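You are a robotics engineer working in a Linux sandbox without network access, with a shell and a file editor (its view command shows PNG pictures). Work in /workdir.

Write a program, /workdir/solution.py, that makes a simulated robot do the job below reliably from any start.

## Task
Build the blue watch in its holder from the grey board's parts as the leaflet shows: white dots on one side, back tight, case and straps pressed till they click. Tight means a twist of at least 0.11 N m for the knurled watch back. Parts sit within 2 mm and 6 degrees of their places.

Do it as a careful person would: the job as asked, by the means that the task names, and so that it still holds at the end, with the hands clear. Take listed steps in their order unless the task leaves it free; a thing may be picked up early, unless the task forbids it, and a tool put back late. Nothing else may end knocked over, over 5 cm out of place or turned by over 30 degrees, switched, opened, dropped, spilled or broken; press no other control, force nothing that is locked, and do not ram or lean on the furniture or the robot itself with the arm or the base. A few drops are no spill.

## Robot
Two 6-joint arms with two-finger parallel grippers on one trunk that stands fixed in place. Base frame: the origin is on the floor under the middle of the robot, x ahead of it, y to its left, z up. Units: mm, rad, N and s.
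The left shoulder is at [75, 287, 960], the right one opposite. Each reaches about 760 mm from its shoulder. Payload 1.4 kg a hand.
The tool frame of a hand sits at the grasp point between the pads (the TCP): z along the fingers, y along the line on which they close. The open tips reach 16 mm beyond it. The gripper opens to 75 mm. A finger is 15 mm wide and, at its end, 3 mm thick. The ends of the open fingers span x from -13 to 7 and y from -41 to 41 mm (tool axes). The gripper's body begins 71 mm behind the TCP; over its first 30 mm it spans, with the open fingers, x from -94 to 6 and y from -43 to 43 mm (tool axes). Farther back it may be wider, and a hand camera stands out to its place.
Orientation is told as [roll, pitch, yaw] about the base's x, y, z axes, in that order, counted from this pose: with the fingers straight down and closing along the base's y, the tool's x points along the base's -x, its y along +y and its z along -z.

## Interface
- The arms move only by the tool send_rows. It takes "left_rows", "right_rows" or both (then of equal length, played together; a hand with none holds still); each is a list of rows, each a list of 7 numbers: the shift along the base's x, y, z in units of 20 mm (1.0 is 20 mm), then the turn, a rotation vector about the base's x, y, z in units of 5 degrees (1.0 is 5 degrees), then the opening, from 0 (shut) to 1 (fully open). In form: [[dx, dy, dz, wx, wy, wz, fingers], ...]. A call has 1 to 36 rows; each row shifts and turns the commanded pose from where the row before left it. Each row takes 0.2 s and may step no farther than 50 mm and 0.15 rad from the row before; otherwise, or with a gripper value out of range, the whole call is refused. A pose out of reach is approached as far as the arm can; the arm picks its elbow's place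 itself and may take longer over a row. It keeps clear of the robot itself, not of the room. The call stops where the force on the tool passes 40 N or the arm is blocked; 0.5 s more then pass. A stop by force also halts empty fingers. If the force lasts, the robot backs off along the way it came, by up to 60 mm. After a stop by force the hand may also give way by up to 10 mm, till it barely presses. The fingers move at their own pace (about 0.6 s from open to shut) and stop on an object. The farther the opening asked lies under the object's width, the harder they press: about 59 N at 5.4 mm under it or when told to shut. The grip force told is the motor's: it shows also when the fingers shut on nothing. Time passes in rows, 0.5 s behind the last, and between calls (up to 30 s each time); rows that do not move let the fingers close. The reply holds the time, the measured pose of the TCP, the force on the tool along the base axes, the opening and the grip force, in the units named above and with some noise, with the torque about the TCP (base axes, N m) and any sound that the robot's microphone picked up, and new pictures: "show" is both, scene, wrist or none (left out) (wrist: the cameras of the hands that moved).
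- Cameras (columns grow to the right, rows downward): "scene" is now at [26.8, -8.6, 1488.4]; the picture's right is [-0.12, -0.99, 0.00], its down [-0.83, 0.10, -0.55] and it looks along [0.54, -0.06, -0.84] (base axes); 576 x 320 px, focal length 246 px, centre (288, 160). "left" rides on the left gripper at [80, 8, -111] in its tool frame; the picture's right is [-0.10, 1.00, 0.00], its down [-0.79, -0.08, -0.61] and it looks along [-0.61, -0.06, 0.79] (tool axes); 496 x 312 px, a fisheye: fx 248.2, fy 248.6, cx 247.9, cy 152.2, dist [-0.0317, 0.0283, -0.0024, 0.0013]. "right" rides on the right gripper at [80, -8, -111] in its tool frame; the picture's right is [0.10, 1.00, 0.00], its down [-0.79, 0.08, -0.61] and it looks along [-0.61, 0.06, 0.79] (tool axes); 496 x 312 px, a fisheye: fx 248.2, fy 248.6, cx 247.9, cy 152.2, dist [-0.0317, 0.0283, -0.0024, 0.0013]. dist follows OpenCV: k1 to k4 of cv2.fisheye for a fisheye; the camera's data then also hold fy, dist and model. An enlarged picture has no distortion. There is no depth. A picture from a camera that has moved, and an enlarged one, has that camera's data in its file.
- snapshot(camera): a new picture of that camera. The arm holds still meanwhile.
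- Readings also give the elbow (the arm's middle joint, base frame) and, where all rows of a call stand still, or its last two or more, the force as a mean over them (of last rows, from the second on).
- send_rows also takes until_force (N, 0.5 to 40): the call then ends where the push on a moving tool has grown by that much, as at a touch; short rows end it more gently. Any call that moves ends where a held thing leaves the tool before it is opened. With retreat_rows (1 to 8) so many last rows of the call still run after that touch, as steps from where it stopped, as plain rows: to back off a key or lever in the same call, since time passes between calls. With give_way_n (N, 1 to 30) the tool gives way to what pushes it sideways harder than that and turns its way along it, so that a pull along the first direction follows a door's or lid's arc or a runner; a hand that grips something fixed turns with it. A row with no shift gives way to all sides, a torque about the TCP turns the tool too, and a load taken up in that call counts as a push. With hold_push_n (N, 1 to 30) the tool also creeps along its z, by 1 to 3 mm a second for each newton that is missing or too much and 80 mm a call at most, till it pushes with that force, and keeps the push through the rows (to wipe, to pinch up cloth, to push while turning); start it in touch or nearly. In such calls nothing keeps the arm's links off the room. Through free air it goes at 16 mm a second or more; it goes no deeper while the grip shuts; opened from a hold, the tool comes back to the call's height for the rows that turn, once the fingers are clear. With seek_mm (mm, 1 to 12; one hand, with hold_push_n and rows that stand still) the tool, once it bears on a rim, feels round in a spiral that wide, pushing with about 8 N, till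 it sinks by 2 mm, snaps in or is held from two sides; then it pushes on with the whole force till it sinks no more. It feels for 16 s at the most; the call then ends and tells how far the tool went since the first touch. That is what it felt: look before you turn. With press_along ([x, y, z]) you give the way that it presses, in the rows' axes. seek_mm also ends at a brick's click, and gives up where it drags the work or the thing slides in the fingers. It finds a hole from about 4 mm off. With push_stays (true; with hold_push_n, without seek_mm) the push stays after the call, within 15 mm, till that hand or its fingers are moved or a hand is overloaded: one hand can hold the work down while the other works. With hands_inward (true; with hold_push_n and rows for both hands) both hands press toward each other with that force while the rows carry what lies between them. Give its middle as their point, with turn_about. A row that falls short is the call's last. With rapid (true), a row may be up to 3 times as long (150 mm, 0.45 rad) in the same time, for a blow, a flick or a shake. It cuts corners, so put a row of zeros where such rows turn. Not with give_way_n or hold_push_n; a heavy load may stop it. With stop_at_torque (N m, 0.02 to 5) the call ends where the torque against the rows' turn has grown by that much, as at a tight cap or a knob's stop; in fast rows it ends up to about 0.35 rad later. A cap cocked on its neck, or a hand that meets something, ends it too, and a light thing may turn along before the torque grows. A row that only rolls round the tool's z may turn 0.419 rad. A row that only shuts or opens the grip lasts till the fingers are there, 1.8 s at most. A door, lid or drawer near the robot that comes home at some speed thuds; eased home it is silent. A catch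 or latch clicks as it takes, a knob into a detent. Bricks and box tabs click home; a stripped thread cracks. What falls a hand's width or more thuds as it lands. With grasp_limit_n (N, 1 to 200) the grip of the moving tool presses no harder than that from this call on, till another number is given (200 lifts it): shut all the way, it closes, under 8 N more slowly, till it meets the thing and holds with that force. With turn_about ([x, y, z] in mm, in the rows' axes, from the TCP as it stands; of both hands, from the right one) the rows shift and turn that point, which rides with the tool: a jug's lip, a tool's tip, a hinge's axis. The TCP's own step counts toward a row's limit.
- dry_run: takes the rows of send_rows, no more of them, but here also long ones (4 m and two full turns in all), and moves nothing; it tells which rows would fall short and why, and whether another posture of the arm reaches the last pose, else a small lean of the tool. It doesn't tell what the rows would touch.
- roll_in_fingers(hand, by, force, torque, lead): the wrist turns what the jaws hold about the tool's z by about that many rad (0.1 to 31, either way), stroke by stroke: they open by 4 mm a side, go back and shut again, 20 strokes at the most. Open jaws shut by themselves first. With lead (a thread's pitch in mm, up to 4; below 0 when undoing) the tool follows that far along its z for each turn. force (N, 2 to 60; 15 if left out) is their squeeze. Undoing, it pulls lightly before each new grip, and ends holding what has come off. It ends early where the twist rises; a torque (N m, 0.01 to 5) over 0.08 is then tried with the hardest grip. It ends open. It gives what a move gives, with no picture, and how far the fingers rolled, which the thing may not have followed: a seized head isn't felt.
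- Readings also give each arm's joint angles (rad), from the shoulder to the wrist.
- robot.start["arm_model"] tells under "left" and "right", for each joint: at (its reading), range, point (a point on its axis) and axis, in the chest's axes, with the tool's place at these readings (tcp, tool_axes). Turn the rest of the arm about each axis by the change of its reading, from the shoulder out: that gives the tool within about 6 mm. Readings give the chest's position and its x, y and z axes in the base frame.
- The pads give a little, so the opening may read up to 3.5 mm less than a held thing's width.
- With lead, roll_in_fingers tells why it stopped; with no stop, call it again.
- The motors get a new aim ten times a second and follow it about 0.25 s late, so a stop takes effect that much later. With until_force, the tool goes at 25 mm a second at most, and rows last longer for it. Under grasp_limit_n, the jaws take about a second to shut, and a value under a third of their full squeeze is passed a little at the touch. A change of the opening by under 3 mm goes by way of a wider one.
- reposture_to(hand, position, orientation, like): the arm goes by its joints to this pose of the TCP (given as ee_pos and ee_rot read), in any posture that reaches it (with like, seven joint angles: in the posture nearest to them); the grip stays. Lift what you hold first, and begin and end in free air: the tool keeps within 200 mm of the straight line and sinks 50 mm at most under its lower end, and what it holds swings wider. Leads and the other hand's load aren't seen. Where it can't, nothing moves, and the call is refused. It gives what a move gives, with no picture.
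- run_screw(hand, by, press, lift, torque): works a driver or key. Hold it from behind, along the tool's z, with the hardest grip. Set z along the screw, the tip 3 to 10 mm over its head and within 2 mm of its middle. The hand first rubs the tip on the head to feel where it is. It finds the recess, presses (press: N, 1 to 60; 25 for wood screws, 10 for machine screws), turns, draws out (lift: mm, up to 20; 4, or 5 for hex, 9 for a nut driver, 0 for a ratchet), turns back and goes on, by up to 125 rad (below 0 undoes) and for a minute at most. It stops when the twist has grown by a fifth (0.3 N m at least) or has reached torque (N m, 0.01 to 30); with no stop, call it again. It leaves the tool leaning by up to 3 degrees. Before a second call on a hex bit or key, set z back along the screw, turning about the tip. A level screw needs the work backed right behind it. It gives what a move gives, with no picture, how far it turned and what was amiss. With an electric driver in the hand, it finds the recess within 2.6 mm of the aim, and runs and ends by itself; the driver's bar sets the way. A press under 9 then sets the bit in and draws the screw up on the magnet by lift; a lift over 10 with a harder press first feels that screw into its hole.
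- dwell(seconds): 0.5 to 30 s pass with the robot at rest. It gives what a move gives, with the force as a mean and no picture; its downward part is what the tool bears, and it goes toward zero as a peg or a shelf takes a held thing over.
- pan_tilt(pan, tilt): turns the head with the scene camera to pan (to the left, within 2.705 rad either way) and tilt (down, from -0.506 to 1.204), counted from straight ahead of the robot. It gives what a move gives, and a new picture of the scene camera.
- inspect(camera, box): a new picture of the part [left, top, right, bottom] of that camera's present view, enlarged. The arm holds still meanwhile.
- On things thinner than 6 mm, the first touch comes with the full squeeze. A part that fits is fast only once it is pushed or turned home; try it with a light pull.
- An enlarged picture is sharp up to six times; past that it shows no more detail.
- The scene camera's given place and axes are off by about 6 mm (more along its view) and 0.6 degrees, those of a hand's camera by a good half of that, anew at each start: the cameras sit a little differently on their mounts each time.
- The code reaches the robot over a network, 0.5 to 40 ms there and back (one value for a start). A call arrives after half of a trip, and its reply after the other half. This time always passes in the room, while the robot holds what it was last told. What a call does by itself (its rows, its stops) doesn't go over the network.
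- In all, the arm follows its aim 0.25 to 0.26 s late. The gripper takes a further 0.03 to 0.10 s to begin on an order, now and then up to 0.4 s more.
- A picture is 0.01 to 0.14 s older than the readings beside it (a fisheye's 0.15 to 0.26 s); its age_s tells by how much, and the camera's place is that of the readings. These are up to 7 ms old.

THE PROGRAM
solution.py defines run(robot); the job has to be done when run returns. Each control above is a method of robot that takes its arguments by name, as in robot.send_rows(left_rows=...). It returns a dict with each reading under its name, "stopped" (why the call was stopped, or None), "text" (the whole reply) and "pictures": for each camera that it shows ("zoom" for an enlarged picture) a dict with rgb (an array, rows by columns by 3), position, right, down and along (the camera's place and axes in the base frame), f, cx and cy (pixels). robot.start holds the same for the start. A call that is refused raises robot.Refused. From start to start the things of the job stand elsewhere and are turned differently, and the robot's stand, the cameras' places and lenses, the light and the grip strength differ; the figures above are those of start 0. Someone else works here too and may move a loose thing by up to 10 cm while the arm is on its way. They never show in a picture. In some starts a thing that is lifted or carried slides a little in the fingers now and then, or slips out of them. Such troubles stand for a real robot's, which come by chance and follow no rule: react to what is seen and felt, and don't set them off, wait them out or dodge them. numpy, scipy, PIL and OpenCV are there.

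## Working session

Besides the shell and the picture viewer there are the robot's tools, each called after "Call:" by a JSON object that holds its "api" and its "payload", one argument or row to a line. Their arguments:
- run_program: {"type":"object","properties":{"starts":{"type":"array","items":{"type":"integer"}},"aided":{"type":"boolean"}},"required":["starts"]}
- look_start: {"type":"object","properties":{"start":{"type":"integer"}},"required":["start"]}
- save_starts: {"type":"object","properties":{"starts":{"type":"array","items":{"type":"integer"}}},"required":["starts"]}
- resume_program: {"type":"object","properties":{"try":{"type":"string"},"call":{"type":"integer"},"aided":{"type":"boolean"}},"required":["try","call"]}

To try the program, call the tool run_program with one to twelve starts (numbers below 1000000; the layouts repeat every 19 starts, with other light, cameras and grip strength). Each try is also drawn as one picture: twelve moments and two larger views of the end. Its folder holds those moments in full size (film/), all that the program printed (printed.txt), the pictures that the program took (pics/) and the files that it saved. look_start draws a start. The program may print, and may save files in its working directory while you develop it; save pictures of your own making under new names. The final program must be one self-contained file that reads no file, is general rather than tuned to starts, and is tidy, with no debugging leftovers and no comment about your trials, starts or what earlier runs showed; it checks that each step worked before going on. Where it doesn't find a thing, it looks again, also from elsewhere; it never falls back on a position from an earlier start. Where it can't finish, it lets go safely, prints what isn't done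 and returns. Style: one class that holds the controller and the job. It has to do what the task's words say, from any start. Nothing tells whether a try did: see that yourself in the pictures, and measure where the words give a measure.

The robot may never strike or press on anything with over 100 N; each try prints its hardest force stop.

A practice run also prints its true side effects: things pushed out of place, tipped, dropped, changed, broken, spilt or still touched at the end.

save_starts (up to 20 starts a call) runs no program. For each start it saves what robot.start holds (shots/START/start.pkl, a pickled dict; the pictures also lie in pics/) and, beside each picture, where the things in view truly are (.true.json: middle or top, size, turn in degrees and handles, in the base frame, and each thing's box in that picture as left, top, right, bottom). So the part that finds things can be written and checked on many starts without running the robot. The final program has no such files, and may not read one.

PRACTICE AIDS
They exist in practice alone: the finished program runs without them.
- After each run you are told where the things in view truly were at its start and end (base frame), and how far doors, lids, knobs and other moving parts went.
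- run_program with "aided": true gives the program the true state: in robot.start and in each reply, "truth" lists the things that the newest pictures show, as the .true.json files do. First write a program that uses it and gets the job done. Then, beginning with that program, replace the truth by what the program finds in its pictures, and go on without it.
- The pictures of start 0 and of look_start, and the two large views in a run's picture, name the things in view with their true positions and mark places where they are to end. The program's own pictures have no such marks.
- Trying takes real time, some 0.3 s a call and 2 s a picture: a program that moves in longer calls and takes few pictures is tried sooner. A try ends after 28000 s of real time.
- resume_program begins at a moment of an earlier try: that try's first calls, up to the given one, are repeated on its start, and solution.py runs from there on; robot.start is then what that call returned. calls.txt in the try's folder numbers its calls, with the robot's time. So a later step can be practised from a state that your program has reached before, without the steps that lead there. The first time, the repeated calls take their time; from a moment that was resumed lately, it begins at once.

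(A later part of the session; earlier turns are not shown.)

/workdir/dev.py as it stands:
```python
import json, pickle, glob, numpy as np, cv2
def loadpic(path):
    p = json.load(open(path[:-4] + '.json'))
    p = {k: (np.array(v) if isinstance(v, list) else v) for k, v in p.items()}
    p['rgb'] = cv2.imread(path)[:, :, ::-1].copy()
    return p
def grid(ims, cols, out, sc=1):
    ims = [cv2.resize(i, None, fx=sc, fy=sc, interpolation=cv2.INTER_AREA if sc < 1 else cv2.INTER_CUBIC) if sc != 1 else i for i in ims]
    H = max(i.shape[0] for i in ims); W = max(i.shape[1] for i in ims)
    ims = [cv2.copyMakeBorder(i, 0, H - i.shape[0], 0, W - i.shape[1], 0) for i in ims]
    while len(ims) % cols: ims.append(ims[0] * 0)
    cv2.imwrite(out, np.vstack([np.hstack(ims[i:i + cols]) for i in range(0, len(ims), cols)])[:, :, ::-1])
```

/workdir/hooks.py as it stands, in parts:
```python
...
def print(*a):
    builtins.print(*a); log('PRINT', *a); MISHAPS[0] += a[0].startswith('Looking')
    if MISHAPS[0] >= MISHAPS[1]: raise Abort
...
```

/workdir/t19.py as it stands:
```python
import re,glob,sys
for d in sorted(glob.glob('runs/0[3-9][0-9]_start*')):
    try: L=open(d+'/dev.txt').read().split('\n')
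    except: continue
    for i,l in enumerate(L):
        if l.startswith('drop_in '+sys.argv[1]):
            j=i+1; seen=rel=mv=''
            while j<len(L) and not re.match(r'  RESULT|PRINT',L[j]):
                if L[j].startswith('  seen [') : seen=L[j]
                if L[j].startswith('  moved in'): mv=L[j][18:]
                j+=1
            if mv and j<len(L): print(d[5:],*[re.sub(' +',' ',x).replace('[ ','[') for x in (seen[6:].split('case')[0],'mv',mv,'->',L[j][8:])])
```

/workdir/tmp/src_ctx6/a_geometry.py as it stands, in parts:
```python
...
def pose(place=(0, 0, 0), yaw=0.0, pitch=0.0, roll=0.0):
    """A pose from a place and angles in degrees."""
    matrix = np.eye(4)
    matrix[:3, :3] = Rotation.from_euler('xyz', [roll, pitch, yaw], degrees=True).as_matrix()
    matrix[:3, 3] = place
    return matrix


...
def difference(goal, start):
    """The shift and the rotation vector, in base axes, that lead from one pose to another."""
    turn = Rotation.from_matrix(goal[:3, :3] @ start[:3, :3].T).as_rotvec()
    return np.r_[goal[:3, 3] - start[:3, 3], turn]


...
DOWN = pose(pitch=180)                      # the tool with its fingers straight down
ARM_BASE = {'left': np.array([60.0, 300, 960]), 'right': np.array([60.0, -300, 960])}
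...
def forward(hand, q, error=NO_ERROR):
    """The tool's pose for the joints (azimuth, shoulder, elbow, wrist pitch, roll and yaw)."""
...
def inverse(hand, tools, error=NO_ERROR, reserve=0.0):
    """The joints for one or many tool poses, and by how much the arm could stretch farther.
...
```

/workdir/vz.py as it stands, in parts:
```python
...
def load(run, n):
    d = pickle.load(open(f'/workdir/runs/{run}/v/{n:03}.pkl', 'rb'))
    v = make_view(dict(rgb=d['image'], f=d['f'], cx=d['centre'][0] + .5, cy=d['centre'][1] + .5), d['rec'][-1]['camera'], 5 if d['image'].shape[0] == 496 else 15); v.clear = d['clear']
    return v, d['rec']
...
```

```bash
cd /workdir; cat devv.py vz.py ed.py s.sh f.sh j.sh
```

```text
"""dev helpers for the real program's vision"""
import os; os.environ['OMP_NUM_THREADS'] = '1'; os.environ['OPENBLAS_NUM_THREADS'] = '1'
import pickle, json, glob, time, sys
exec(''.join(open(f'/workdir/src/{n}.py').read() for n in ('a_geometry', 'b_shapes', 'c_vision')))
from dev import grid
np.set_printoptions(suppress=True, linewidth=200, precision=2)
def overlay(view, items, im=None, others=(), col=(0, 255, 0), gamma=.8):
    if im is None: im = np.clip(255 * (view.image / 255.)**gamma, 0, 255).astype('u1')
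    for thing, where in items:
        e = thing.edges[unhidden(view, thing, where, thing.edges[:, :3], others)]
        uv = project(view, apply(inv(view.camera) @ where, e[:, :3]))
        for u in uv[in_picture(view, uv)]: cv2.circle(im, tuple(np.round(u * 16).astype(int)), 6, col, -1, cv2.LINE_AA, 4)
    return im
TN = {'holder': 'watch holder', 'board': 'watch kit board', 'leaflet': 'watch leaflet', 'bezel': 'orange bezel', 'case': 'blue watch case', 'display': 'round display board',
      'ring': 'yellow retaining ring', 'back': 'knurled watch back', 'buckle strap': 'buckle strap', 'holed strap': 'holed strap'}
"""usage: vz.py run n [x0 y0 x1 y1 scale] : raw (gamma) and overlay side by side"""
from devv import *
def load(run, n):
    d = pickle.load(open(f'/workdir/runs/{run}/v/{n:03}.pkl', 'rb'))
    v = make_view(dict(rgb=d['image'], f=d['f'], cx=d['centre'][0] + .5, cy=d['centre'][1] + .5), d['rec'][-1]['camera'], 5 if d['image'].shape[0] == 496 else 15); v.clear = d['clear']
    return v, d['rec']
def big(view, items, box, sc, gamma=.55, others=()):
    x0, y0, x1, y1 = box
    im = np.clip(255 * (view.image / 255.)**gamma, 0, 255).astype('u1')[y0:y1, x0:x1]
    im = cv2.resize(im, None, fx=sc, fy=sc, interpolation=cv2.INTER_CUBIC)
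    for k, (thing, where) in enumerate(items):
        e = thing.edges[unhidden(view, thing, where, thing.edges[:, :3], [o for j, o in enumerate(items) if j != k] + list(others))]
        uv = project(view, apply(inv(view.camera) @ where, e[:, :3]))
        for u in uv[in_picture(view, uv)]: cv2.circle(im, tuple(np.round(((u - (x0, y0) + .5) * sc - .5) * 16).astype(int)), 10, [(0, 255, 0), (255, 0, 255), (0, 255, 255), (255, 255, 0)][k % 4], -1, cv2.LINE_AA, 4)
    return im
if __name__ == '__main__':
    run, n = sys.argv[1], int(sys.argv[2]); a = sys.argv[3:]
    v, rec = load(run, n)
    box = [int(x) for x in a[:4]] if a else [0, 0, v.image.shape[1], v.image.shape[0]]; sc = float(a[4]) if a else 1.4
    last = {r['name']: (SHAPES[r['name']], v.camera @ inv(r['camera']) @ r['where']) for r in rec}
    cv2.imwrite('/tmp/m.png', np.hstack([big(v, [], box, sc), big(v, list(last.values()), box, sc)])[:, :, ::-1])
def sub(path, old, new, n=1):
    path={'A':'src/a_geometry.py','B':'src/b_shapes.py','C':'src/c_vision.py','D':'src/d_job.py'}.get(path,path)
    s=open(path).read(); assert s.count(old)>=1, old; assert n==0 or s.count(old)==n, (old, s.count(old)); open(path,'w').write(s.replace(old,new))
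#!/bin/bash
# s.sh run [from-regex] [n lines] : compact log
grep -vE 'search|shot|plan |  fingers|errors|^calibrate|^survey|moved in|TRUTH|settle|  seen|^mount' runs/$1/dev.txt | awk -v p="${2:-.}" '$0~p{f=1} f' | head -${3:-60} | sed -E 's/ +/ /g; s/stopped: //; s/\[ /[/g' | cut -c1-${4:-190}
#!/bin/bash
# f.sh run from-regex n : full log
awk -v p="$2" '$0~p{f=1} f' runs/$1/dev.txt | grep -vE "${4:-xxxx}" | head -${3:-40} | sed -E 's/ +/ /g; s/stopped: //; s/\[ /[/g' | cut -c1-190
#!/bin/bash
# j.sh run a b
awk -v a=$2 -v b=$3 '$1>=a&&$1<=b{printf "%s %s cmd %4.0f %4.0f %4.0f %4.0f %4.0f %4.0f got %4.0f %4.0f %4.0f %4.0f %4.0f %4.0f F %s %s %s pos %s %s %s\n",$1,$2,$3,$4,$5,$6,$7,$8,$9,$10,$11,$12,$13,$14,$15,$16,$17,$18,$19,$20}' runs/$1/joints.txt | sed -E 's/ +/ /g'
```

```bash
cd /workdir && cat > t23.py <<'EOF'
from devv import *
def fj(hand, q, p):
    return pose(p[:3]) @ forward(hand, q + np.radians(p[3:9]))
def fa(hand, q, p):  # old model + azimuth-frame shift
    T = forward(hand, q, np.r_[p[:3], np.radians(p[3:6])]); a = pose(yaw=np.degrees(q[0]))[:3, :3]
    return pose(a @ np.r_[p[6:8], 0]) @ T
def fo(hand, q, p): return forward(hand, q, np.r_[p[:3], np.radians(p[3:6])])
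W = np.r_[1, 1, 1, 57.3 * 3, 57.3 * 3, 57.3 * 3]
for s in (12, 16, 3, 6):
    P = pickle.load(open(f'runs/039_start{s}/poses.pkl', 'rb'))
    for h in ('right', 'left'):
        D = [d for d in P if d['h'] == h and d['ok']]
        for d in D:  # to true frame
            tr = np.array(d['truth'][d['name']][1]); d['T'] = pose(np.r_[tr[:2] - d['places'][d['name']][:2, 3], {'holder': 781.7, 'board': 780}[d['name']] - d['places'][d['name']][2, 3]]) @ d['tool']
        for nm, f, n, pr in (('old', fo, 6, [100] * 6), ('azi', fa, 8, [100] * 8), ('joint', fj, 9, [100] * 3 + [5] * 6)):
            res = lambda p: np.concatenate([difference(d['T'], f(h, d['q'], p)) * W for d in D] + [p / pr])
            r = least_squares(res, np.zeros(n)); R = r.fun[:-n].reshape(-1, 6)
            print(s, h, nm, r.x.round(1), 'rms', (np.sqrt((R ** 2).mean(0)) / [1, 1, 1, 3, 3, 3]).round(1))
EOF
python3 t23.py
```

```text
12 right old [ 0.3 -6.8 -3.2  0.1  5.4  3.3] rms [2.7 6.3 2.  0.7 0.5 0.3]
12 right azi [ 25.5   3.1  -3.2   0.1   5.4   3.2 -27.8  -1.5] rms [0.8 1.  2.  0.7 0.5 0.2]
12 right joint [22.6  1.9  1.5 -0.3 -0.1  1.   4.5  0.2  3.4] rms [0.7 1.2 1.1 0.5 0.4 0.2]
12 left old [-0.2 -6.6  1.   0.7 -2.2 -6. ] rms [1.  0.9 1.1 0.3 0.4 0.2]
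12 left azi [ 1.5 -4.7  1.   0.7 -2.2 -6.  -0.6 -2.5] rms [0.9 0.9 1.1 0.3 0.5 0.2]
12 left joint [-2.3 -4.6  0.7 -0.4 -1.4  2.3 -3.   0.7 -5.8] rms [0.9 1.3 1.6 0.3 0.5 0.3]
16 right old [ 1.6 -4.7 -2.7 -1.5  2.6 -0.3] rms [1.7 2.5 2.  0.5 0.4 0.3]
16 right azi [ 8.8 -0.5 -2.7 -1.5  2.6 -0.3 -8.6 -0.1] rms [1.4 1.3 2.  0.5 0.4 0.3]
16 right joint [ 9.8  0.9 -3.5  0.5  0.1 -0.5  3.  -1.5 -0.6] rms [1.  1.3 0.7 0.5 0.4 0.2]
16 left old [-0.9 -8.8  2.7  2.  -3.2 -2.1] rms [2.1 1.6 2.3 0.8 1.5 0.3]
16 left azi [-3.6 -2.9  2.7  2.  -3.2 -2.   5.5 -3.8] rms [1.6 1.5 2.3 0.7 1.5 0.3]
16 left joint [-1.7 -1.2  4.7 -1.8 -1.5  3.  -4.7  2.2 -0.7] rms [1.3 1.2 2.1 0.6 1.5 0.3]
3 right old [ 1.3 -5.3 -3.2 -0.7  2.9  0.9] rms [2.  3.1 3.2 0.4 0.4 0.3]
3 right azi [ 12.6   0.2  -3.2  -0.7   2.9   0.9 -13.   -1.3] rms [0.9 1.2 3.2 0.4 0.4 0.3]
3 right joint [12.7 -1.8 11.7  0.4  1.   1.7  0.3 -0.8  0.7] rms [1.1 1.3 1.2 0.3 0.4 0.3]
3 left old [ 0.5  6.8 -3.2 -2.2  2.9  4.1] rms [2.  4.  2.5 0.4 0.7 0.5]
3 left azi [ 17.1   2.2  -3.2  -2.2   2.9   4.1 -17.6  -1. ] rms [1.3 1.3 2.5 0.4 0.7 0.5]
3 left joint [11.1  2.1 -6.8  1.2 -0.2 -0.7  3.9 -2.4  3.4] rms [1.4 1.4 1.3 0.3 0.6 0.2]
6 right old [ 0.1 -1.6  0.7 -2.1  0.1 -0.9] rms [0.8 1.3 2.2 0.6 0.5 0.3]
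6 right azi [-1.9  0.3  0.7 -2.1  0.1 -1.   1.2 -2.7] rms [0.7 1.1 2.2 0.6 0.5 0.3]
6 right joint [ 1.7 -2.  14.9  1.   1.   2.  -2.8 -2.1 -1.7] rms [0.5 0.8 1.  0.5 0.4 0.3]
6 left old [ 2.4  9.4 -2.8  0.3  3.5  1.2] rms [2.1 2.9 2.3 0.6 0.7 0.2]
6 left azi [ 16.   -2.   -2.8   0.3   3.5   1.2 -18.    0.9] rms [0.8 1.2 2.3 0.6 0.7 0.2]
6 left joint [15.1 -0.2 -1.1 -0.1 -0.2  0.5  3.3  0.2  1.2] rms [1.  1.1 0.9 0.5 0.7 0.2]
```

```bash
cd /workdir && cat > t24.py <<'EOF'
from devv import *
def fw(hand, q, p): return pose(p[:3]) @ forward(hand, q + np.r_[0, 0, 0, np.radians(p[3:6])])
def fo(hand, q, p): return forward(hand, q, np.r_[p[:3], np.radians(p[3:6])])
def fj(hand, q, p): return pose(p[:3]) @ forward(hand, q + np.radians(p[3:9]))
W = np.r_[1, 1, 1, 57.3 * 3, 57.3 * 3, 57.3 * 3]
for s in (12, 16, 3, 6):
    P = pickle.load(open(f'runs/039_start{s}/poses.pkl', 'rb'))
    for h in ('right', 'left'):
        D = [d for d in P if d['h'] == h and d['ok']]
        # calibration pose
        c = D[0]['places'][{'left': 'holder', 'right': 'board'}[h]][:3, 3]
        yaw = -60 if h == 'left' else np.degrees(np.arctan2(*(c - ARM_BASE[h])[1::-1]))
        T0 = pose(c + (0, 0, 120), yaw) @ pose((-45, 0, 0), pitch=-20) @ DOWN; q0 = inverse(h, T0, D[0]['e0'])[0]
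        for nm, f, n, pr in (('old', fo, 6, [1000] * 6), ('wrist', fw, 6, [1000] * 6)):
            p = least_squares(lambda p: np.r_[difference(T0, f(h, q0, p)) * W * 10, p / pr], np.zeros(n)).x
            R = np.array([difference(d['tool'], f(h, d['q'], p)) * W for d in D]) / [1, 1, 1, 3, 3, 3]
            print(s, h, f'{nm:6}', p.round(1), 'max xy', norm(R[:, :2], axis=1).max().round(1), 'rms', np.sqrt((R ** 2).mean(0)).round(1))
EOF
python3 t24.py
```

```text
12 right old    [-8.5  5.3 -5.   0.2  5.3  3.2] max xy 19.5 rms [5.1 9.9 2.3 0.7 0.5 0.3]
12 right wrist  [13.6  6.2 -0.1  5.3  0.2  3.2] max xy 7.3 rms [3.1 2.8 3.  0.6 0.4 0.2]
12 left old    [-5.2 -1.7  3.1  1.4 -2.3 -5.6] max xy 4.0 rms [1.7 1.5 2.6 0.5 0.6 0.4]
12 left wrist  [-15.6   0.1   2.   -2.3   1.3  -6. ] max xy 7.9 rms [2.  3.  2.4 0.5 0.5 0.4]
16 right old    [ 2.1 -5.1 -1.7 -1.   2.6 -0.7] max xy 10.2 rms [2.6 5.8 2.1 0.6 0.5 0.5]
16 right wrist  [13.2 -5.3  0.4  2.6 -0.9 -0.3] max xy 6.3 rms [2.1 2.9 2.3 0.6 0.5 0.3]
16 left old    [  0.  -13.6   5.8   2.5  -3.3  -1.4] max xy 7.3 rms [2.8 1.5 3.5 0.8 1.5 0.8]
16 left wrist  [-15.7 -11.6   4.5  -3.2   2.3  -2.1] max xy 13.0 rms [3.1 3.3 2.9 0.8 1.4 0.6]
3 right old    [-0.4 -6.5 -1.7 -0.4  3.   0.7] max xy 5.2 rms [1.5 2.9 3.4 0.5 0.4 0.3]
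3 right wrist  [11.5 -1.9  0.8  3.  -0.4  0.9] max xy 7.0 rms [1.9 1.8 3.1 0.4 0.4 0.3]
3 left old    [-5.8  6.7 -1.5 -1.8  2.   4.4] max xy 11.4 rms [3.1 3.9 2.8 0.6 1.1 0.5]
3 left wrist  [ 3.8  9.7 -0.6  1.9 -1.7  4.9] max xy 7.3 rms [2.9 1.9 2.2 0.6 1.2 0.5]
6 right old    [-3.6 -5.9  3.2 -1.5 -0.  -1.2] max xy 6.2 rms [1.4 2.5 3.  0.7 0.6 0.4]
6 right wrist  [-4.5 -1.4  3.3 -0.  -1.4 -0.7] max xy 3.2 rms [0.9 1.7 2.9 0.8 0.6 0.3]
6 left old    [-1.7  7.7 -2.1  0.6  3.5  1.5] max xy 7.6 rms [2.6 3.  2.3 0.6 0.8 0.4]
6 left wrist  [ 9.6 -1.7  0.7  3.5  0.7  1.2] max xy 3.3 rms [1.  1.5 2.4 0.6 0.8 0.3]
```

```bash
cd /workdir && python3 t19.py display 2>&1 | cut -c1-220 | head -60; grep -h "nudge\|RESULT\|clicked" runs/029_start*/dev.txt | cut -c1-200 | tail -20; ls runs | tr '\n' ' '
```

```text
030_start2  [0.06 -0.12 12.28 -0.65 0.39 -0.81]  mv  [2.7 -5. -0.8 -1.3 -0.4 0.1] ->  True [0.2 0.3 0.5 0.3 -0.6 -4.1] true (304, [411.0, 160.0, 802.0], -94.0, 0)
035_start1  [0.04 0.17 13.31 -0.04 -0.54 1.44]  mv  [0. 0.5 0.1 0. 0.1 0.1] ->  False [-0.5 -0.1 0.4 0.5 -0. 5.8] true (316, [409.0, 160.0, 802.0], -83.0, 0)
037_start0  [0.07 0.36 12.75 -0.59 0.51 -0.22]  mv  [3.2 -1.2 0.3 -0.2 -0.7 -0.3] ->  True [-0. -0.1 0.4 0.3 -0.6 -1. ] true (330, [460.0, 159.0, 802.0], -91.0, 0)
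037_start12  [-0.31 0.27 12.05 -0.47 -0.16 -0.39]  mv  [-0.9 0.7 0.1 0.5 0. -0.1] ->  True [-0.6 -0.1 0.5 0. -0.1 -1.3] true (390, [460.0, 10.0, 802.0], -91.0, 0)
037_start16  [-0.25 0.15 12. -0.86 0.5 -0.07]  mv  [0.5 -0.2 -0.6 -0.2 -0.3 -0. ] ->  True [-0.4 0. 0.4 0.3 -0.1 1.6] true (434, [409.0, 10.0, 802.0], -88.0, 0)
037_start4  [-0.22 0.29 12.57 0.1 0.04 -0.34]  mv  [2. -0.4 0.2 -0.1 -0.5 -0.2] ->  False [-1. 1.8 1.6 -1.5 -0.6 -1.9] true (284, [411.0, 210.0, 802.0], -91.0, 0)
038_start0  [-0.4 0.08 14.27 -0.16 -0.32 0.24]  mv  [0.2 0.3 -0.4 -0. -0.1 0.1] ->  False [0.1 0.1 0.2 0.2 -0.4 2.3] true (284, [460.0, 160.0, 802.0], -87.0, 0)
038_start14  [-0.34 0.1 13.5 0.46 0.08 -0.15]  mv  [-0.1 -0.1 -0.2 -0.1 0.2 0.1] ->  False [0.4 0.3 0.3 0.2 0.1 4.7] true (285, [410.0, 210.0, 802.0], -85.0, 0)
038_start3  [0.02 0.12 12.57 -0.34 -0.81 -0.2 ]  mv  [0.5 -0.4 0.1 -0. -0.1 -0.1] ->  False [0.1 -0.4 1.5 6.3 -1.6 -3.6] true (293, [460.0, 160.0, 803.0], -103.0, 5)
038_start4  [-0.15 0.18 12.96 0.25 -0.58 0.03]  mv  [-1.9 0.8 -1.2 0.1 0.4 -0.2] ->  False [-0.3 -0.1 1.4 4.4 -2.8 2. ] true (279, [410.0, 210.0, 803.0], -87.0, 5)
038_start5  [0.09 -0.35 12.48 -0.49 -0.67 0.44]  mv  [0.1 -0.3 -0.6 -0.1 -0.2 0.1] ->  False [-0.1 0.4 1.6 -3.4 2.9 -1.8] true (323, [460.0, 110.0, 803.0], -91.0, 5)
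038_start6  [0.06 0.38 12.19 0.02 -0.21 1.59]  mv  [0.6 -0.1 -0.1 -0.1 -0.1 0.2] -> oking again, since the case has left its seat.
038_start8  [0.39 -0.46 13.64 -0.26 -1.1 0.01]  mv  [-0.1 -0.1 0.2 -0. -0.1 0. ] ->  True [-0.4 -0.2 0.2 0.1 -0.2 0.1] true (352, [460.0, 210.0, 802.0], -89.0, 0)
  RESULT True seat [409.87 158.52 794.83] rpy[ 0.   0.  -0.2] true (64, [410.0, 160.0, 798.0], -133.0, 0)
  RESULT True seat [410.11 158.55 796.54] rpy[ 0.   0.  -0.2] true (136, [410.0, 160.0, 804.0], -90.0, 0)
  clicked True
  RESULT False seat [410.03 158.81 797.47] rpy[ 0.1  0.  -0.3] true (225, [411.0, 161.0, 803.0], -89.0, 6)
002_start2 003_start2 004_start2 005_start2 006_start2 007_start2 008_start2 009_start2 010_start2 011_start2 012_start2 013_start2 014_start0 015_start0 015_start1 015_start3 015_start4 015_start5 015_start6 016_start2 017_start2 018_start2 019_start2 020_start2 021_start2 022_start2 023_start2 024_start2 025_start2 026_start2 027_start2 028_start2 029_start2 030_start2 031_start1 032_start1 033_start1 034_start1 035_start1 036_start2 037_start0 037_start12 037_start16 037_start4 038_start0 038_start12 038_start14 038_start3 038_start4 038_start5 038_start6 038_start8 039_start12 039_start16 039_start3 039_start6 
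```

```bash
cd /workdir && for s in 3 4 5; do echo == $s; awk '/^drop_in display/{f=1} /^mount ring/{f=0} f' runs/038_start$s/dev.txt | grep -E "RESULT|clicked|PRINT" | sed -E 's/ +/ /g; s/\[ /[/g' | cut -c1-150 | head -24; done; ls start0/pics shots/3 shots/3/pics; cat shots/3/pics/000_scene.true.json | python3 -c "
import json,sys
for t in json.load(sys.stdin): print(t)" | cut -c1-260 | head -30
```

```text
== 3
 RESULT False [0.1 -0.4 1.5 6.3 -1.6 -3.6] true (293, [460.0, 160.0, 803.0], -103.0, 5)
 clicked False F [-0.7, -0.7, 7.2] tip [-1.29 -0.29 7.62] rpy[-0.4 1.1 -9.3]
 clicked False F [-0.8, 1.4, 5.9] tip [-1.46 -2.62 7.5 ] rpy[0.1 1.1 -6.4]
 RESULT True [0.1 -0.3 0.5 0.3 -0.4 0.5] true (334, [460.0, 160.0, 803.0], -103.0, 5)
== 4
 RESULT False [-0.3 -0.1 1.4 4.4 -2.8 2. ] true (279, [410.0, 210.0, 803.0], -87.0, 5)
 clicked False F [-0.8, -0.5, 6.7] tip [0.66 0.12 10.49] rpy[-0.4 0.6 -9.4]
 clicked False F [2.4, 0.7, 8.2] tip [0.17 -1.79 10.19] rpy[-0.1 0.6 -10.5]
 RESULT False [-0.2 -0.1 1.4 4.5 -3. 2. ] true (317, [409.0, 209.0, 803.0], -87.0, 5)
 clicked False F [-0.2, -0.1, 6.2] tip [-1.21 0.4 10.25] rpy[-0.6 0.9 -9.4]
 clicked False F [0.9, 0.3, 7.7] tip [-1.95 -0.96 10.35] rpy[-0.2 0.8 -10.9]
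 RESULT False [-0.3 -0.1 1.3 4.6 -2.9 2. ] true (356, [409.0, 209.0, 803.0], -88.0, 5)
 clicked False F [-0.2, -0.6, 7.7] tip [0.38 -0.12 10.45] rpy[-0.3 1. -9.6]
 clicked False F [1.3, 0.2, 7.1] tip [-0.56 -1.63 10.45] rpy[0. 0.9 -11. ]
 RESULT False [-0.3 -0.1 1.4 4.5 -3. 2.1] true (401, [409.0, 209.0, 803.0], -88.0, 5)
 clicked False F [0.1, 0.0, 7.4] tip [2.24 -0.87 10.05] rpy[-0.3 0. -9.3]
 clicked False F [2.2, 0.3, 9.5] tip [1.65 -2.14 10.05] rpy[0.1 0.1 -10.4]
 RESULT False [-0.3 -0.1 1.3 4.5 -3.1 2.3] true (443, [409.0, 209.0, 803.0], -88.0, 5)
 clicked False F [0.6, -0.2, 7.4] tip [1.14 -0.58 10.58] rpy[-0.8 0.9 -9.6]
 clicked False F [-0.3, 0.5, 7.1] tip [0.23 -1.92 10.28] rpy[-0.7 1.1 -11.2]
 RESULT False [-0.3 -0.1 1.3 4.5 -3. 2.3] true (489, [409.0, 209.0, 803.0], -87.0, 5)
 clicked False F [-0.1, 0.8, 6.2] tip [0.33 -0.15 10.04] rpy[-0.3 0.4 -9.5]
 clicked False F [1.6, 0.4, 7.4] tip [-0.21 -1.8 10.14] rpy[-0.1 0.2 -10.6]
 RESULT False [-0.3 -0.1 1.4 4.3 -3. 2.5] true (525, [409.0, 209.0, 803.0], -87.0, 5)
 clicked False F [-0.6, -0.1, 6.5] tip [-0.23 1.09 10.48] rpy[0.4 0.8 -9.7]
 clicked False F [2.1, 0.9, 6.9] tip [-0.49 -0.52 8.77] rpy[0.3 0.4 -11.3]
PRINT Looking again, since the display does not go home.
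 RESULT True [-0.5 -0.1 0.3 0.7 -0.1 1.2] true (578, [409.0, 209.0, 802.0], -88.0, 0)
== 5
 RESULT False [-0.1 0.4 1.6 -3.4 2.9 -1.8] true (323, [460.0, 110.0, 803.0], -91.0, 5)
 clicked False F [0.2, -0.2, 7.7] tip [-1.55 -0.85 8.35] rpy[0.2 0.5 -9.8]
 clicked False F [-0.3, -0.3, 7.1] tip [-0.96 1.47 8.06] rpy[-0.1 1. -8.6]
 RESULT False [-0.2 1. 1.8 -1.5 2.5 -0.9] true (378, [460.0, 111.0, 803.0], -91.0, 5)
 clicked False F [2.9, -0.1, 6.6] tip [0.7 -1.04 9.03] rpy[-0.5 -0. -10.3]
 clicked False F [-2.5, 0.3, 5.5] tip [1.16 0. 9.14] rpy[-0.4 0.5 -10.1]
 RESULT False [0.1 0.3 1.4 -3.3 2.8 -1.6] true (421, [460.0, 110.0, 803.0], -91.0, 5)
 clicked False F [-0.7, 0.4, 6.4] tip [-0.4 0.37 8.28] rpy[-0.3 0.4 -11. ]
 clicked False F [-2.0, 0.0, 6.3] tip [0.12 1.55 7.69] rpy[-0.4 1.1 -10.3]
 RESULT False [0.2 0.3 1.3 -3.3 2.8 -1.3] true (467, [461.0, 110.0, 803.0], -90.0, 5)
 clicked False F [0.4, 0.4, 7.1] tip [-1.54 1.04 8.84] rpy[0.7 0.3 -9.5]
 clicked False F [-2.8, 0.3, 5.3] tip [-1.38 2.2 8.66] rpy[0.1 1.2 -8.8]
 RESULT False [0.2 0.2 1.3 -3.4 2.9 -1.4] true (510, [461.0, 110.0, 803.0], -90.0, 5)
 clicked False F [-1.4, 0.4, 6.8] tip [2.81 -1.44 9.08] rpy[-0.2 -0.3 -9.1]
 clicked False F [-0.9, 0.5, 5.7] tip [3. -0.44 9.09] rpy[-0.3 0.2 -8.4]
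 RESULT False [0.1 0.3 1.3 -3.1 2.9 -1.6] true (568, [460.0, 111.0, 803.0], -91.0, 5)
 clicked False F [-0.8, 0.3, 6.5] tip [-0.06 0.2 8.24] rpy[-0. 0.4 -9.4]
 clicked False F [-0.9, -0.8, 7.0] tip [0.23 0.88 7.95] rpy[-0.5 1.1 -8.4]
 RESULT False [0.1 0.3 1.3 -3.3 2.9 -1.7] true (617, [460.0, 111.0, 803.0], -91.0, 5)
 clicked False F [-1.5, 0.1, 6.9] tip [-0.56 0.49 8.7 ] rpy[-0.2 0.2 -9.5]
 clicked False F [-1.2, 0.3, 6.1] tip [-0.46 1.64 8.61] rpy[-0.3 0.6 -8.5]
PRINT Looking again, since the display does not go home.
 RESULT False [-0.2 0.5 1.6 -3.2 2.8 -1.7] true (681, [460.0, 111.0, 803.0], -91.0, 5)
 clicked False F [2.0, -0.5, 7.4] tip [1.53 -0.95 8.93] rpy[-0.5 -0. -10.4]
shots/3:
pics
start.pkl

shots/3/pics:
000_left.json
000_left.png
000_left.true.json
000_right.json
000_right.png
000_right.true.json
000_scene.json
000_scene.png
000_scene.true.json

start0/pics:
000_left.json
000_left.png
000_right.json
000_right.png
000_scene.json
000_scene.png
time_s
things
```

```bash
cd /workdir && for s in 0 3 4 5 8 14; do echo == $s; grep -E "^press|clicked" runs/038_start$s/dev.txt | grep -v "^press display" | grep -A1 "^press" | grep -v "^--" | sed -E 's/ +/ /g; s/\[ /[/g; s/@call.*//' | paste - - | cut -c1-150; done;  for s in 0 14; do awk '/^drop_in display/{f=1} /^mount ring/{f=0} f' runs/038_start$s/dev.txt | grep -E "RESULT|clicked|PRINT" | sed -E 's/ +/ /g; s/\[ /[/g' | cut -c1-150; done; awk '/^drop_in display/{f=1} /^mount ring/{f=0} f' runs/038_start5/dev.txt | grep -E "RESULT|clicked|PRINT" | sed -E 's/ +/ /g; s/\[ /[/g' | cut -c1-150 | tail -8; python3 -c "
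import json
for t in json.load(open('shots/3/pics/000_scene.true.json'))['things']: print(t)" | cut -c1-260 | head -30
```

```text
== 0
press case 1.7 28.0 	 clicked True F [-3.0, 0.1, 3.5] tip [0.82 -0.35 12.58] rpy[-0.6 0.5 -89.8]
press buckle strap 1.4 28.0 	 clicked True F [0.3, -0.6, -0.7] tip [0.69 -3.42 8.78] rpy[0.4 -0.2 -89.6]
press holed strap 1.4 28.0 	 clicked True F [-1.4, -0.3, 4.6] tip [0.65 -2.22 5.64] rpy[-0.4 0.9 90.4]
== 3
press case 1.7 28.0 	 clicked True F [-1.5, 0.1, 2.5] tip [0.38 0. 10.88] rpy[0.1 0.3 -89.1]
press ring 1.9 6.0 	 clicked False F [-1.0, -1.3, 7.0] tip [0.1 0.86 3.98] rpy[-0.5 0.7 -90.4]
press ring 1.9 6.0 	 clicked False F [-1.7, -0.2, 7.1] tip [0.41 1.52 3.86] rpy[-0.8 1.4 -90.4]
press ring 1.8 6.0 	 clicked False F [0.7, 0.1, 6.1] tip [-0.48 -0.45 5.47] rpy[-0.4 -0.1 -89.8]
press ring 1.7 6.0 	 clicked False F [-1.7, 0.9, 6.3] tip [-0.34 0.65 4.13] rpy[-0.9 0.8 -90.7]
press ring 1.8 6.0 	 clicked False F [-0.3, 0.5, 7.9] tip [0.36 0.72 3.74] rpy[-0.5 1.3 -90. ]
press ring 1.8 6.0 	 clicked False F [-0.6, -0.3, 6.9] tip [-1.94 1.33 4.47] rpy[-0.9 0.8 -90.9]
press buckle strap 1.4 28.0 	 clicked True F [-3.2, 1.4, 0.7] tip [-0.11 -2.42 4.79] rpy[-0.1 0.3 -89.7]
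press holed strap 1.4 28.0 	 clicked True F [-0.9, 0.0, 3.3] tip [0.9 -2.54 4.27] rpy[-0.4 0.8 89.8]
== 4
press case 1.7 28.0 	 clicked True F [-1.5, 0.0, 3.9] tip [0.13 0.73 12.91] rpy[-0.8 0.5 -90.1]
press buckle strap 1.4 28.0 	 clicked True F [0.1, 0.4, -0.5] tip [1.64 -2.85 7.77] rpy[1.3 0.7 -89.8]
press holed strap 1.4 28.0 	 clicked True F [-0.3, 0.4, 1.1] tip [-1.64 -2.06 5.82] rpy[-0.1 0.8 89.7]
== 5
press case 1.7 28.0 	 clicked True F [-1.1, 0.2, 1.8] tip [-0.73 0.39 11.92] rpy[-1.2 1. -89.2]
press buckle strap 1.4 28.0 	 clicked True F [-0.6, -0.9, 0.1] tip [0.99 -3.05 8.61] rpy[0.8 0.5 -90. ]
== 8
press case 1.7 28.0 	 clicked True F [-0.3, 0.2, 3.2] tip [1.78 -0.37 14.55] rpy[0.3 0.5 -90.6]
press buckle strap 1.4 28.0 	 clicked True F [-0.9, 0.5, 4.1] tip [0.53 -2.87 7.77] rpy[1.1 1.1 -90.1]
press holed strap 1.4 28.0 	 clicked True F [-1.1, -0.2, 4.6] tip [-1.56 -3.19 5.29] rpy[-0. 0.7 90.2]
== 14
press case 1.7 28.0 	 clicked True F [-1.0, 0.5, 3.9] tip [0.57 0.17 12.83] rpy[-0.5 0.5 -90.1]
press buckle strap 1.4 28.0 	 clicked True F [-0.7, -0.3, 1.1] tip [0.62 -2.34 6.73] rpy[0.2 0.6 -90.1]
press holed strap 1.4 28.0 	 clicked True F [0.5, -0.1, 0.7] tip [-0.97 -2.85 6.21] rpy[0.1 0.4 90.1]
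 RESULT False [0.1 0.1 0.2 0.2 -0.4 2.3] true (284, [460.0, 160.0, 802.0], -87.0, 0)
 clicked False F [-0.1, 0.0, 7.5] tip [2.03 -0.96 8.54] rpy[-0.2 0.3 -10. ]
 clicked False F [2.0, -0.7, 8.5] tip [1.87 -1.51 8.34] rpy[-0.4 0.1 -11.1]
 RESULT True [-0.3 0.2 0.2 0.1 -0.4 1.5] true (326, [459.0, 161.0, 802.0], -88.0, 0)
 RESULT False [0.4 0.3 0.3 0.2 0.1 4.7] true (285, [410.0, 210.0, 802.0], -85.0, 0)
 clicked False F [1.1, 0.2, 8.2] tip [-0.95 -0.5 8.37] rpy[-0.8 0.2 -10.2]
 clicked False F [-0.4, -0.8, 6.3] tip [-1.4 -0.25 8.47] rpy[-0.8 0.4 -13.7]
 RESULT True [-0.2 0.6 0.3 0.4 -0.1 2.3] true (322, [410.0, 211.0, 802.0], -87.0, 0)
PRINT Looking again, since the display does not go home.
 RESULT False [-0.2 0.5 1.6 -3.2 2.8 -1.7] true (681, [460.0, 111.0, 803.0], -91.0, 5)
 clicked False F [2.0, -0.5, 7.4] tip [1.53 -0.95 8.93] rpy[-0.5 -0. -10.4]
 clicked False F [-1.9, 0.3, 6.6] tip [1.44 0.1 8.64] rpy[-0.7 0.4 -9.2]
 RESULT False [-0.2 0.5 1.6 -3. 2.8 -1.8] true (732, [460.0, 111.0, 803.0], -91.0, 5)
 clicked False F [1.2, 0.3, 7.6] tip [-0.42 -0.15 7.9 ] rpy[-0.2 0.1 -10.2]
 clicked False F [-0.4, -0.5, 7.2] tip [-0.01 0.37 8.11] rpy[-0.2 0.9 -9.2]
 RESULT True [0.1 0.4 0.3 0.3 -0.5 -0.7] true (775, [460.0, 111.0, 802.0], -90.0, 0)
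{'name': 'orange bezel', 'centre': [563.0, -102.0, 797.0], 'size': [42.0, 42.0, 6.0], 'yaw': -95.0, 'tilt': 0, 'foot_top_z': [794.0, 800.0], 'box': [302, 136, 315, 147]}
{'name': 'round display board', 'centre': [549.0, -272.0, 798.0], 'size': [35.0, 35.0, 8.0], 'yaw': -95.0, 'tilt': 0, 'foot_top_z': [794.0, 802.0], 'box': [355, 138, 366, 146]}
{'name': 'yellow retaining ring', 'centre': [495.0, -97.0, 798.0], 'size': [35.0, 35.0, 5.0], 'yaw': -95.0, 'tilt': 10, 'foot_top_z': [793.0, 803.0]}
{'name': 'blue watch case', 'centre': [458.0, -87.0, 795.0], 'size': [71.0, 40.0, 12.0], 'yaw': 5.0, 'tilt': 10, 'foot_top_z': [783.0, 808.0], 'box': [301, 158, 314, 180]}
{'name': 'knurled watch back', 'centre': [490.0, -172.0, 798.0], 'size': [42.0, 42.0, 7.0], 'yaw': -95.0, 'tilt': 0, 'foot_top_z': [794.0, 801.0], 'box': [327, 153, 340, 164]}
{'name': 'buckle strap', 'centre': [483.0, -256.0, 797.0], 'size': [81.0, 22.0, 4.0], 'yaw': -95.0, 'tilt': 0, 'foot_top_z': [794.0, 799.0], 'box': [347, 156, 374, 162]}
{'name': 'holed strap', 'centre': [437.0, -205.0, 797.0], 'size': [106.0, 20.0, 4.0], 'yaw': 85.0, 'tilt': 0, 'foot_top_z': [794.0, 799.0], 'box': [329, 169, 365, 176]}
{'name': 'watch holder', 'centre': [460.0, 160.0, 793.0], 'size': [250.0, 70.0, 24.0], 'yaw': -90.0, 'tilt': 0, 'foot_top_z': [780.0, 805.0], 'box': [183, 162, 268, 188]}
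{'name': 'watch kit board', 'centre': [501.0, -183.0, 787.0], 'size': [250.0, 190.0, 14.0], 'yaw': -95.0, 'tilt': 0, 'foot_top_z': [780.0, 794.0], 'box': [296, 134, 380, 185]}
```

```bash
cd /workdir && grep -h -B3 -A4 "PRINT" runs/038_start5/dev.txt runs/038_start6/dev.txt | grep -v "search\|clicked" | sed -E 's/ +/ /g' | cut -c1-220 | head -50; grep -h PRINT runs/03[3-8]*/dev.txt | sort | uniq -c | sort -rn | cut -c1-200
```

```text
 settle True in 1: miss [-1.28 0.07 -4.08 0.33 1.02 -0.15] F 0.4
PRINT Looking again, since the display does not go home.
survey @call 649 t=917.5 real 868
--
 settle True in 3: miss [-0.09 0.34 1.51 -0.24 -0.13 -0.39] F -0.1
 settle True in 11: miss [-0.71 0.67 -0.8 0.23 0.31 -0.05] F 5.0
PRINT Looking again, since the holed strap slipped out of the left hand.
survey @call 1360 t=1995.4 real 1800
 call 1361 send_rows t=1996.2 stopped: stopped in row 2 (left hand): the held thing left the tool; the commanded pose is now the measured one {'stopped in row 2 (left hand)': 'the held thing left the tool; the commanded 
PRINT Looking again, since the left arm was stopped in row 2 (left hand): the held thing left the tool; the commanded pose is now the measured one.
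ABORT
--
 seen [-4.02 0.91 13.65 1.75 -1.18 -0.19] case [ 0.45 -1.89 0. ] rpy[0. 0. 0.2]
PRINT Looking again, since the display does not come to rest over its seat.
survey @call 432 t=615.1 real 636
--
 held [ 0.7 0. 17.12] rpy[-179.8 0.1 89.9] w 33.3 55.6 tool [362.91 -57.34 861.23] rpy[ -0.3 -0.2 -152.5] true (496, [371.0, -51.0, 848.0], -152.0, 1)
drop_in display @call 496 t=749.0 real 781
 call 497 send_rows t=751.4 stopped: stopped in row 9 (left hand): the held thing left the tool; the commanded pose is now the measured one {'stopped in row 9 (left hand)': 'the held thing left the tool; the commanded po
PRINT Looking again, since the display slipped out of the left hand.
survey @call 497 t=751.4 real 782
--
examine display 2.2 @call 585 t=927.5 real 974
PRINT Looking again, since the case has left its seat.
ABORT
     10 PRINT Looking again, since the back does not come to rest over its seat.
      7 PRINT The watch is built.
      5 PRINT Looking again, since the display does not go home.
      4 PRINT Looking again, since the right hand missed the back.
      4 PRINT Looking again, since the back is not where it was.
      3 PRINT Looking again, since the right hand missed the display.
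      3 PRINT Looking again, since the left hand missed the holed strap.
      2 PRINT Not done: back, buckle strap, holed strap.
      2 PRINT Looking again, since the left hand missed the back.
      2 PRINT Looking again, since the holed strap is not to be seen in the holder.
      2 PRINT Looking again, since the back does not go home.
      2 PRINT Looking again, since the back does not get tight.
      1 PRINT Not done: holed strap.
      1 PRINT Looking again, since the left hand missed the display.
      1 PRINT Looking again, since the left arm was stopped in row 2 (left hand): the held thing left the tool; the commanded pose is now the measured one.
      1 PRINT Looking again, since the holed strap slipped out of the left hand.
      1 PRINT Looking again, since the display slipped out of the left hand.
      1 PRINT Looking again, since the display does not come to rest over its seat.
      1 PRINT Looking again, since the case has left its seat.
      1 PRINT Looking again, since the back is not to be seen in the holder.
```

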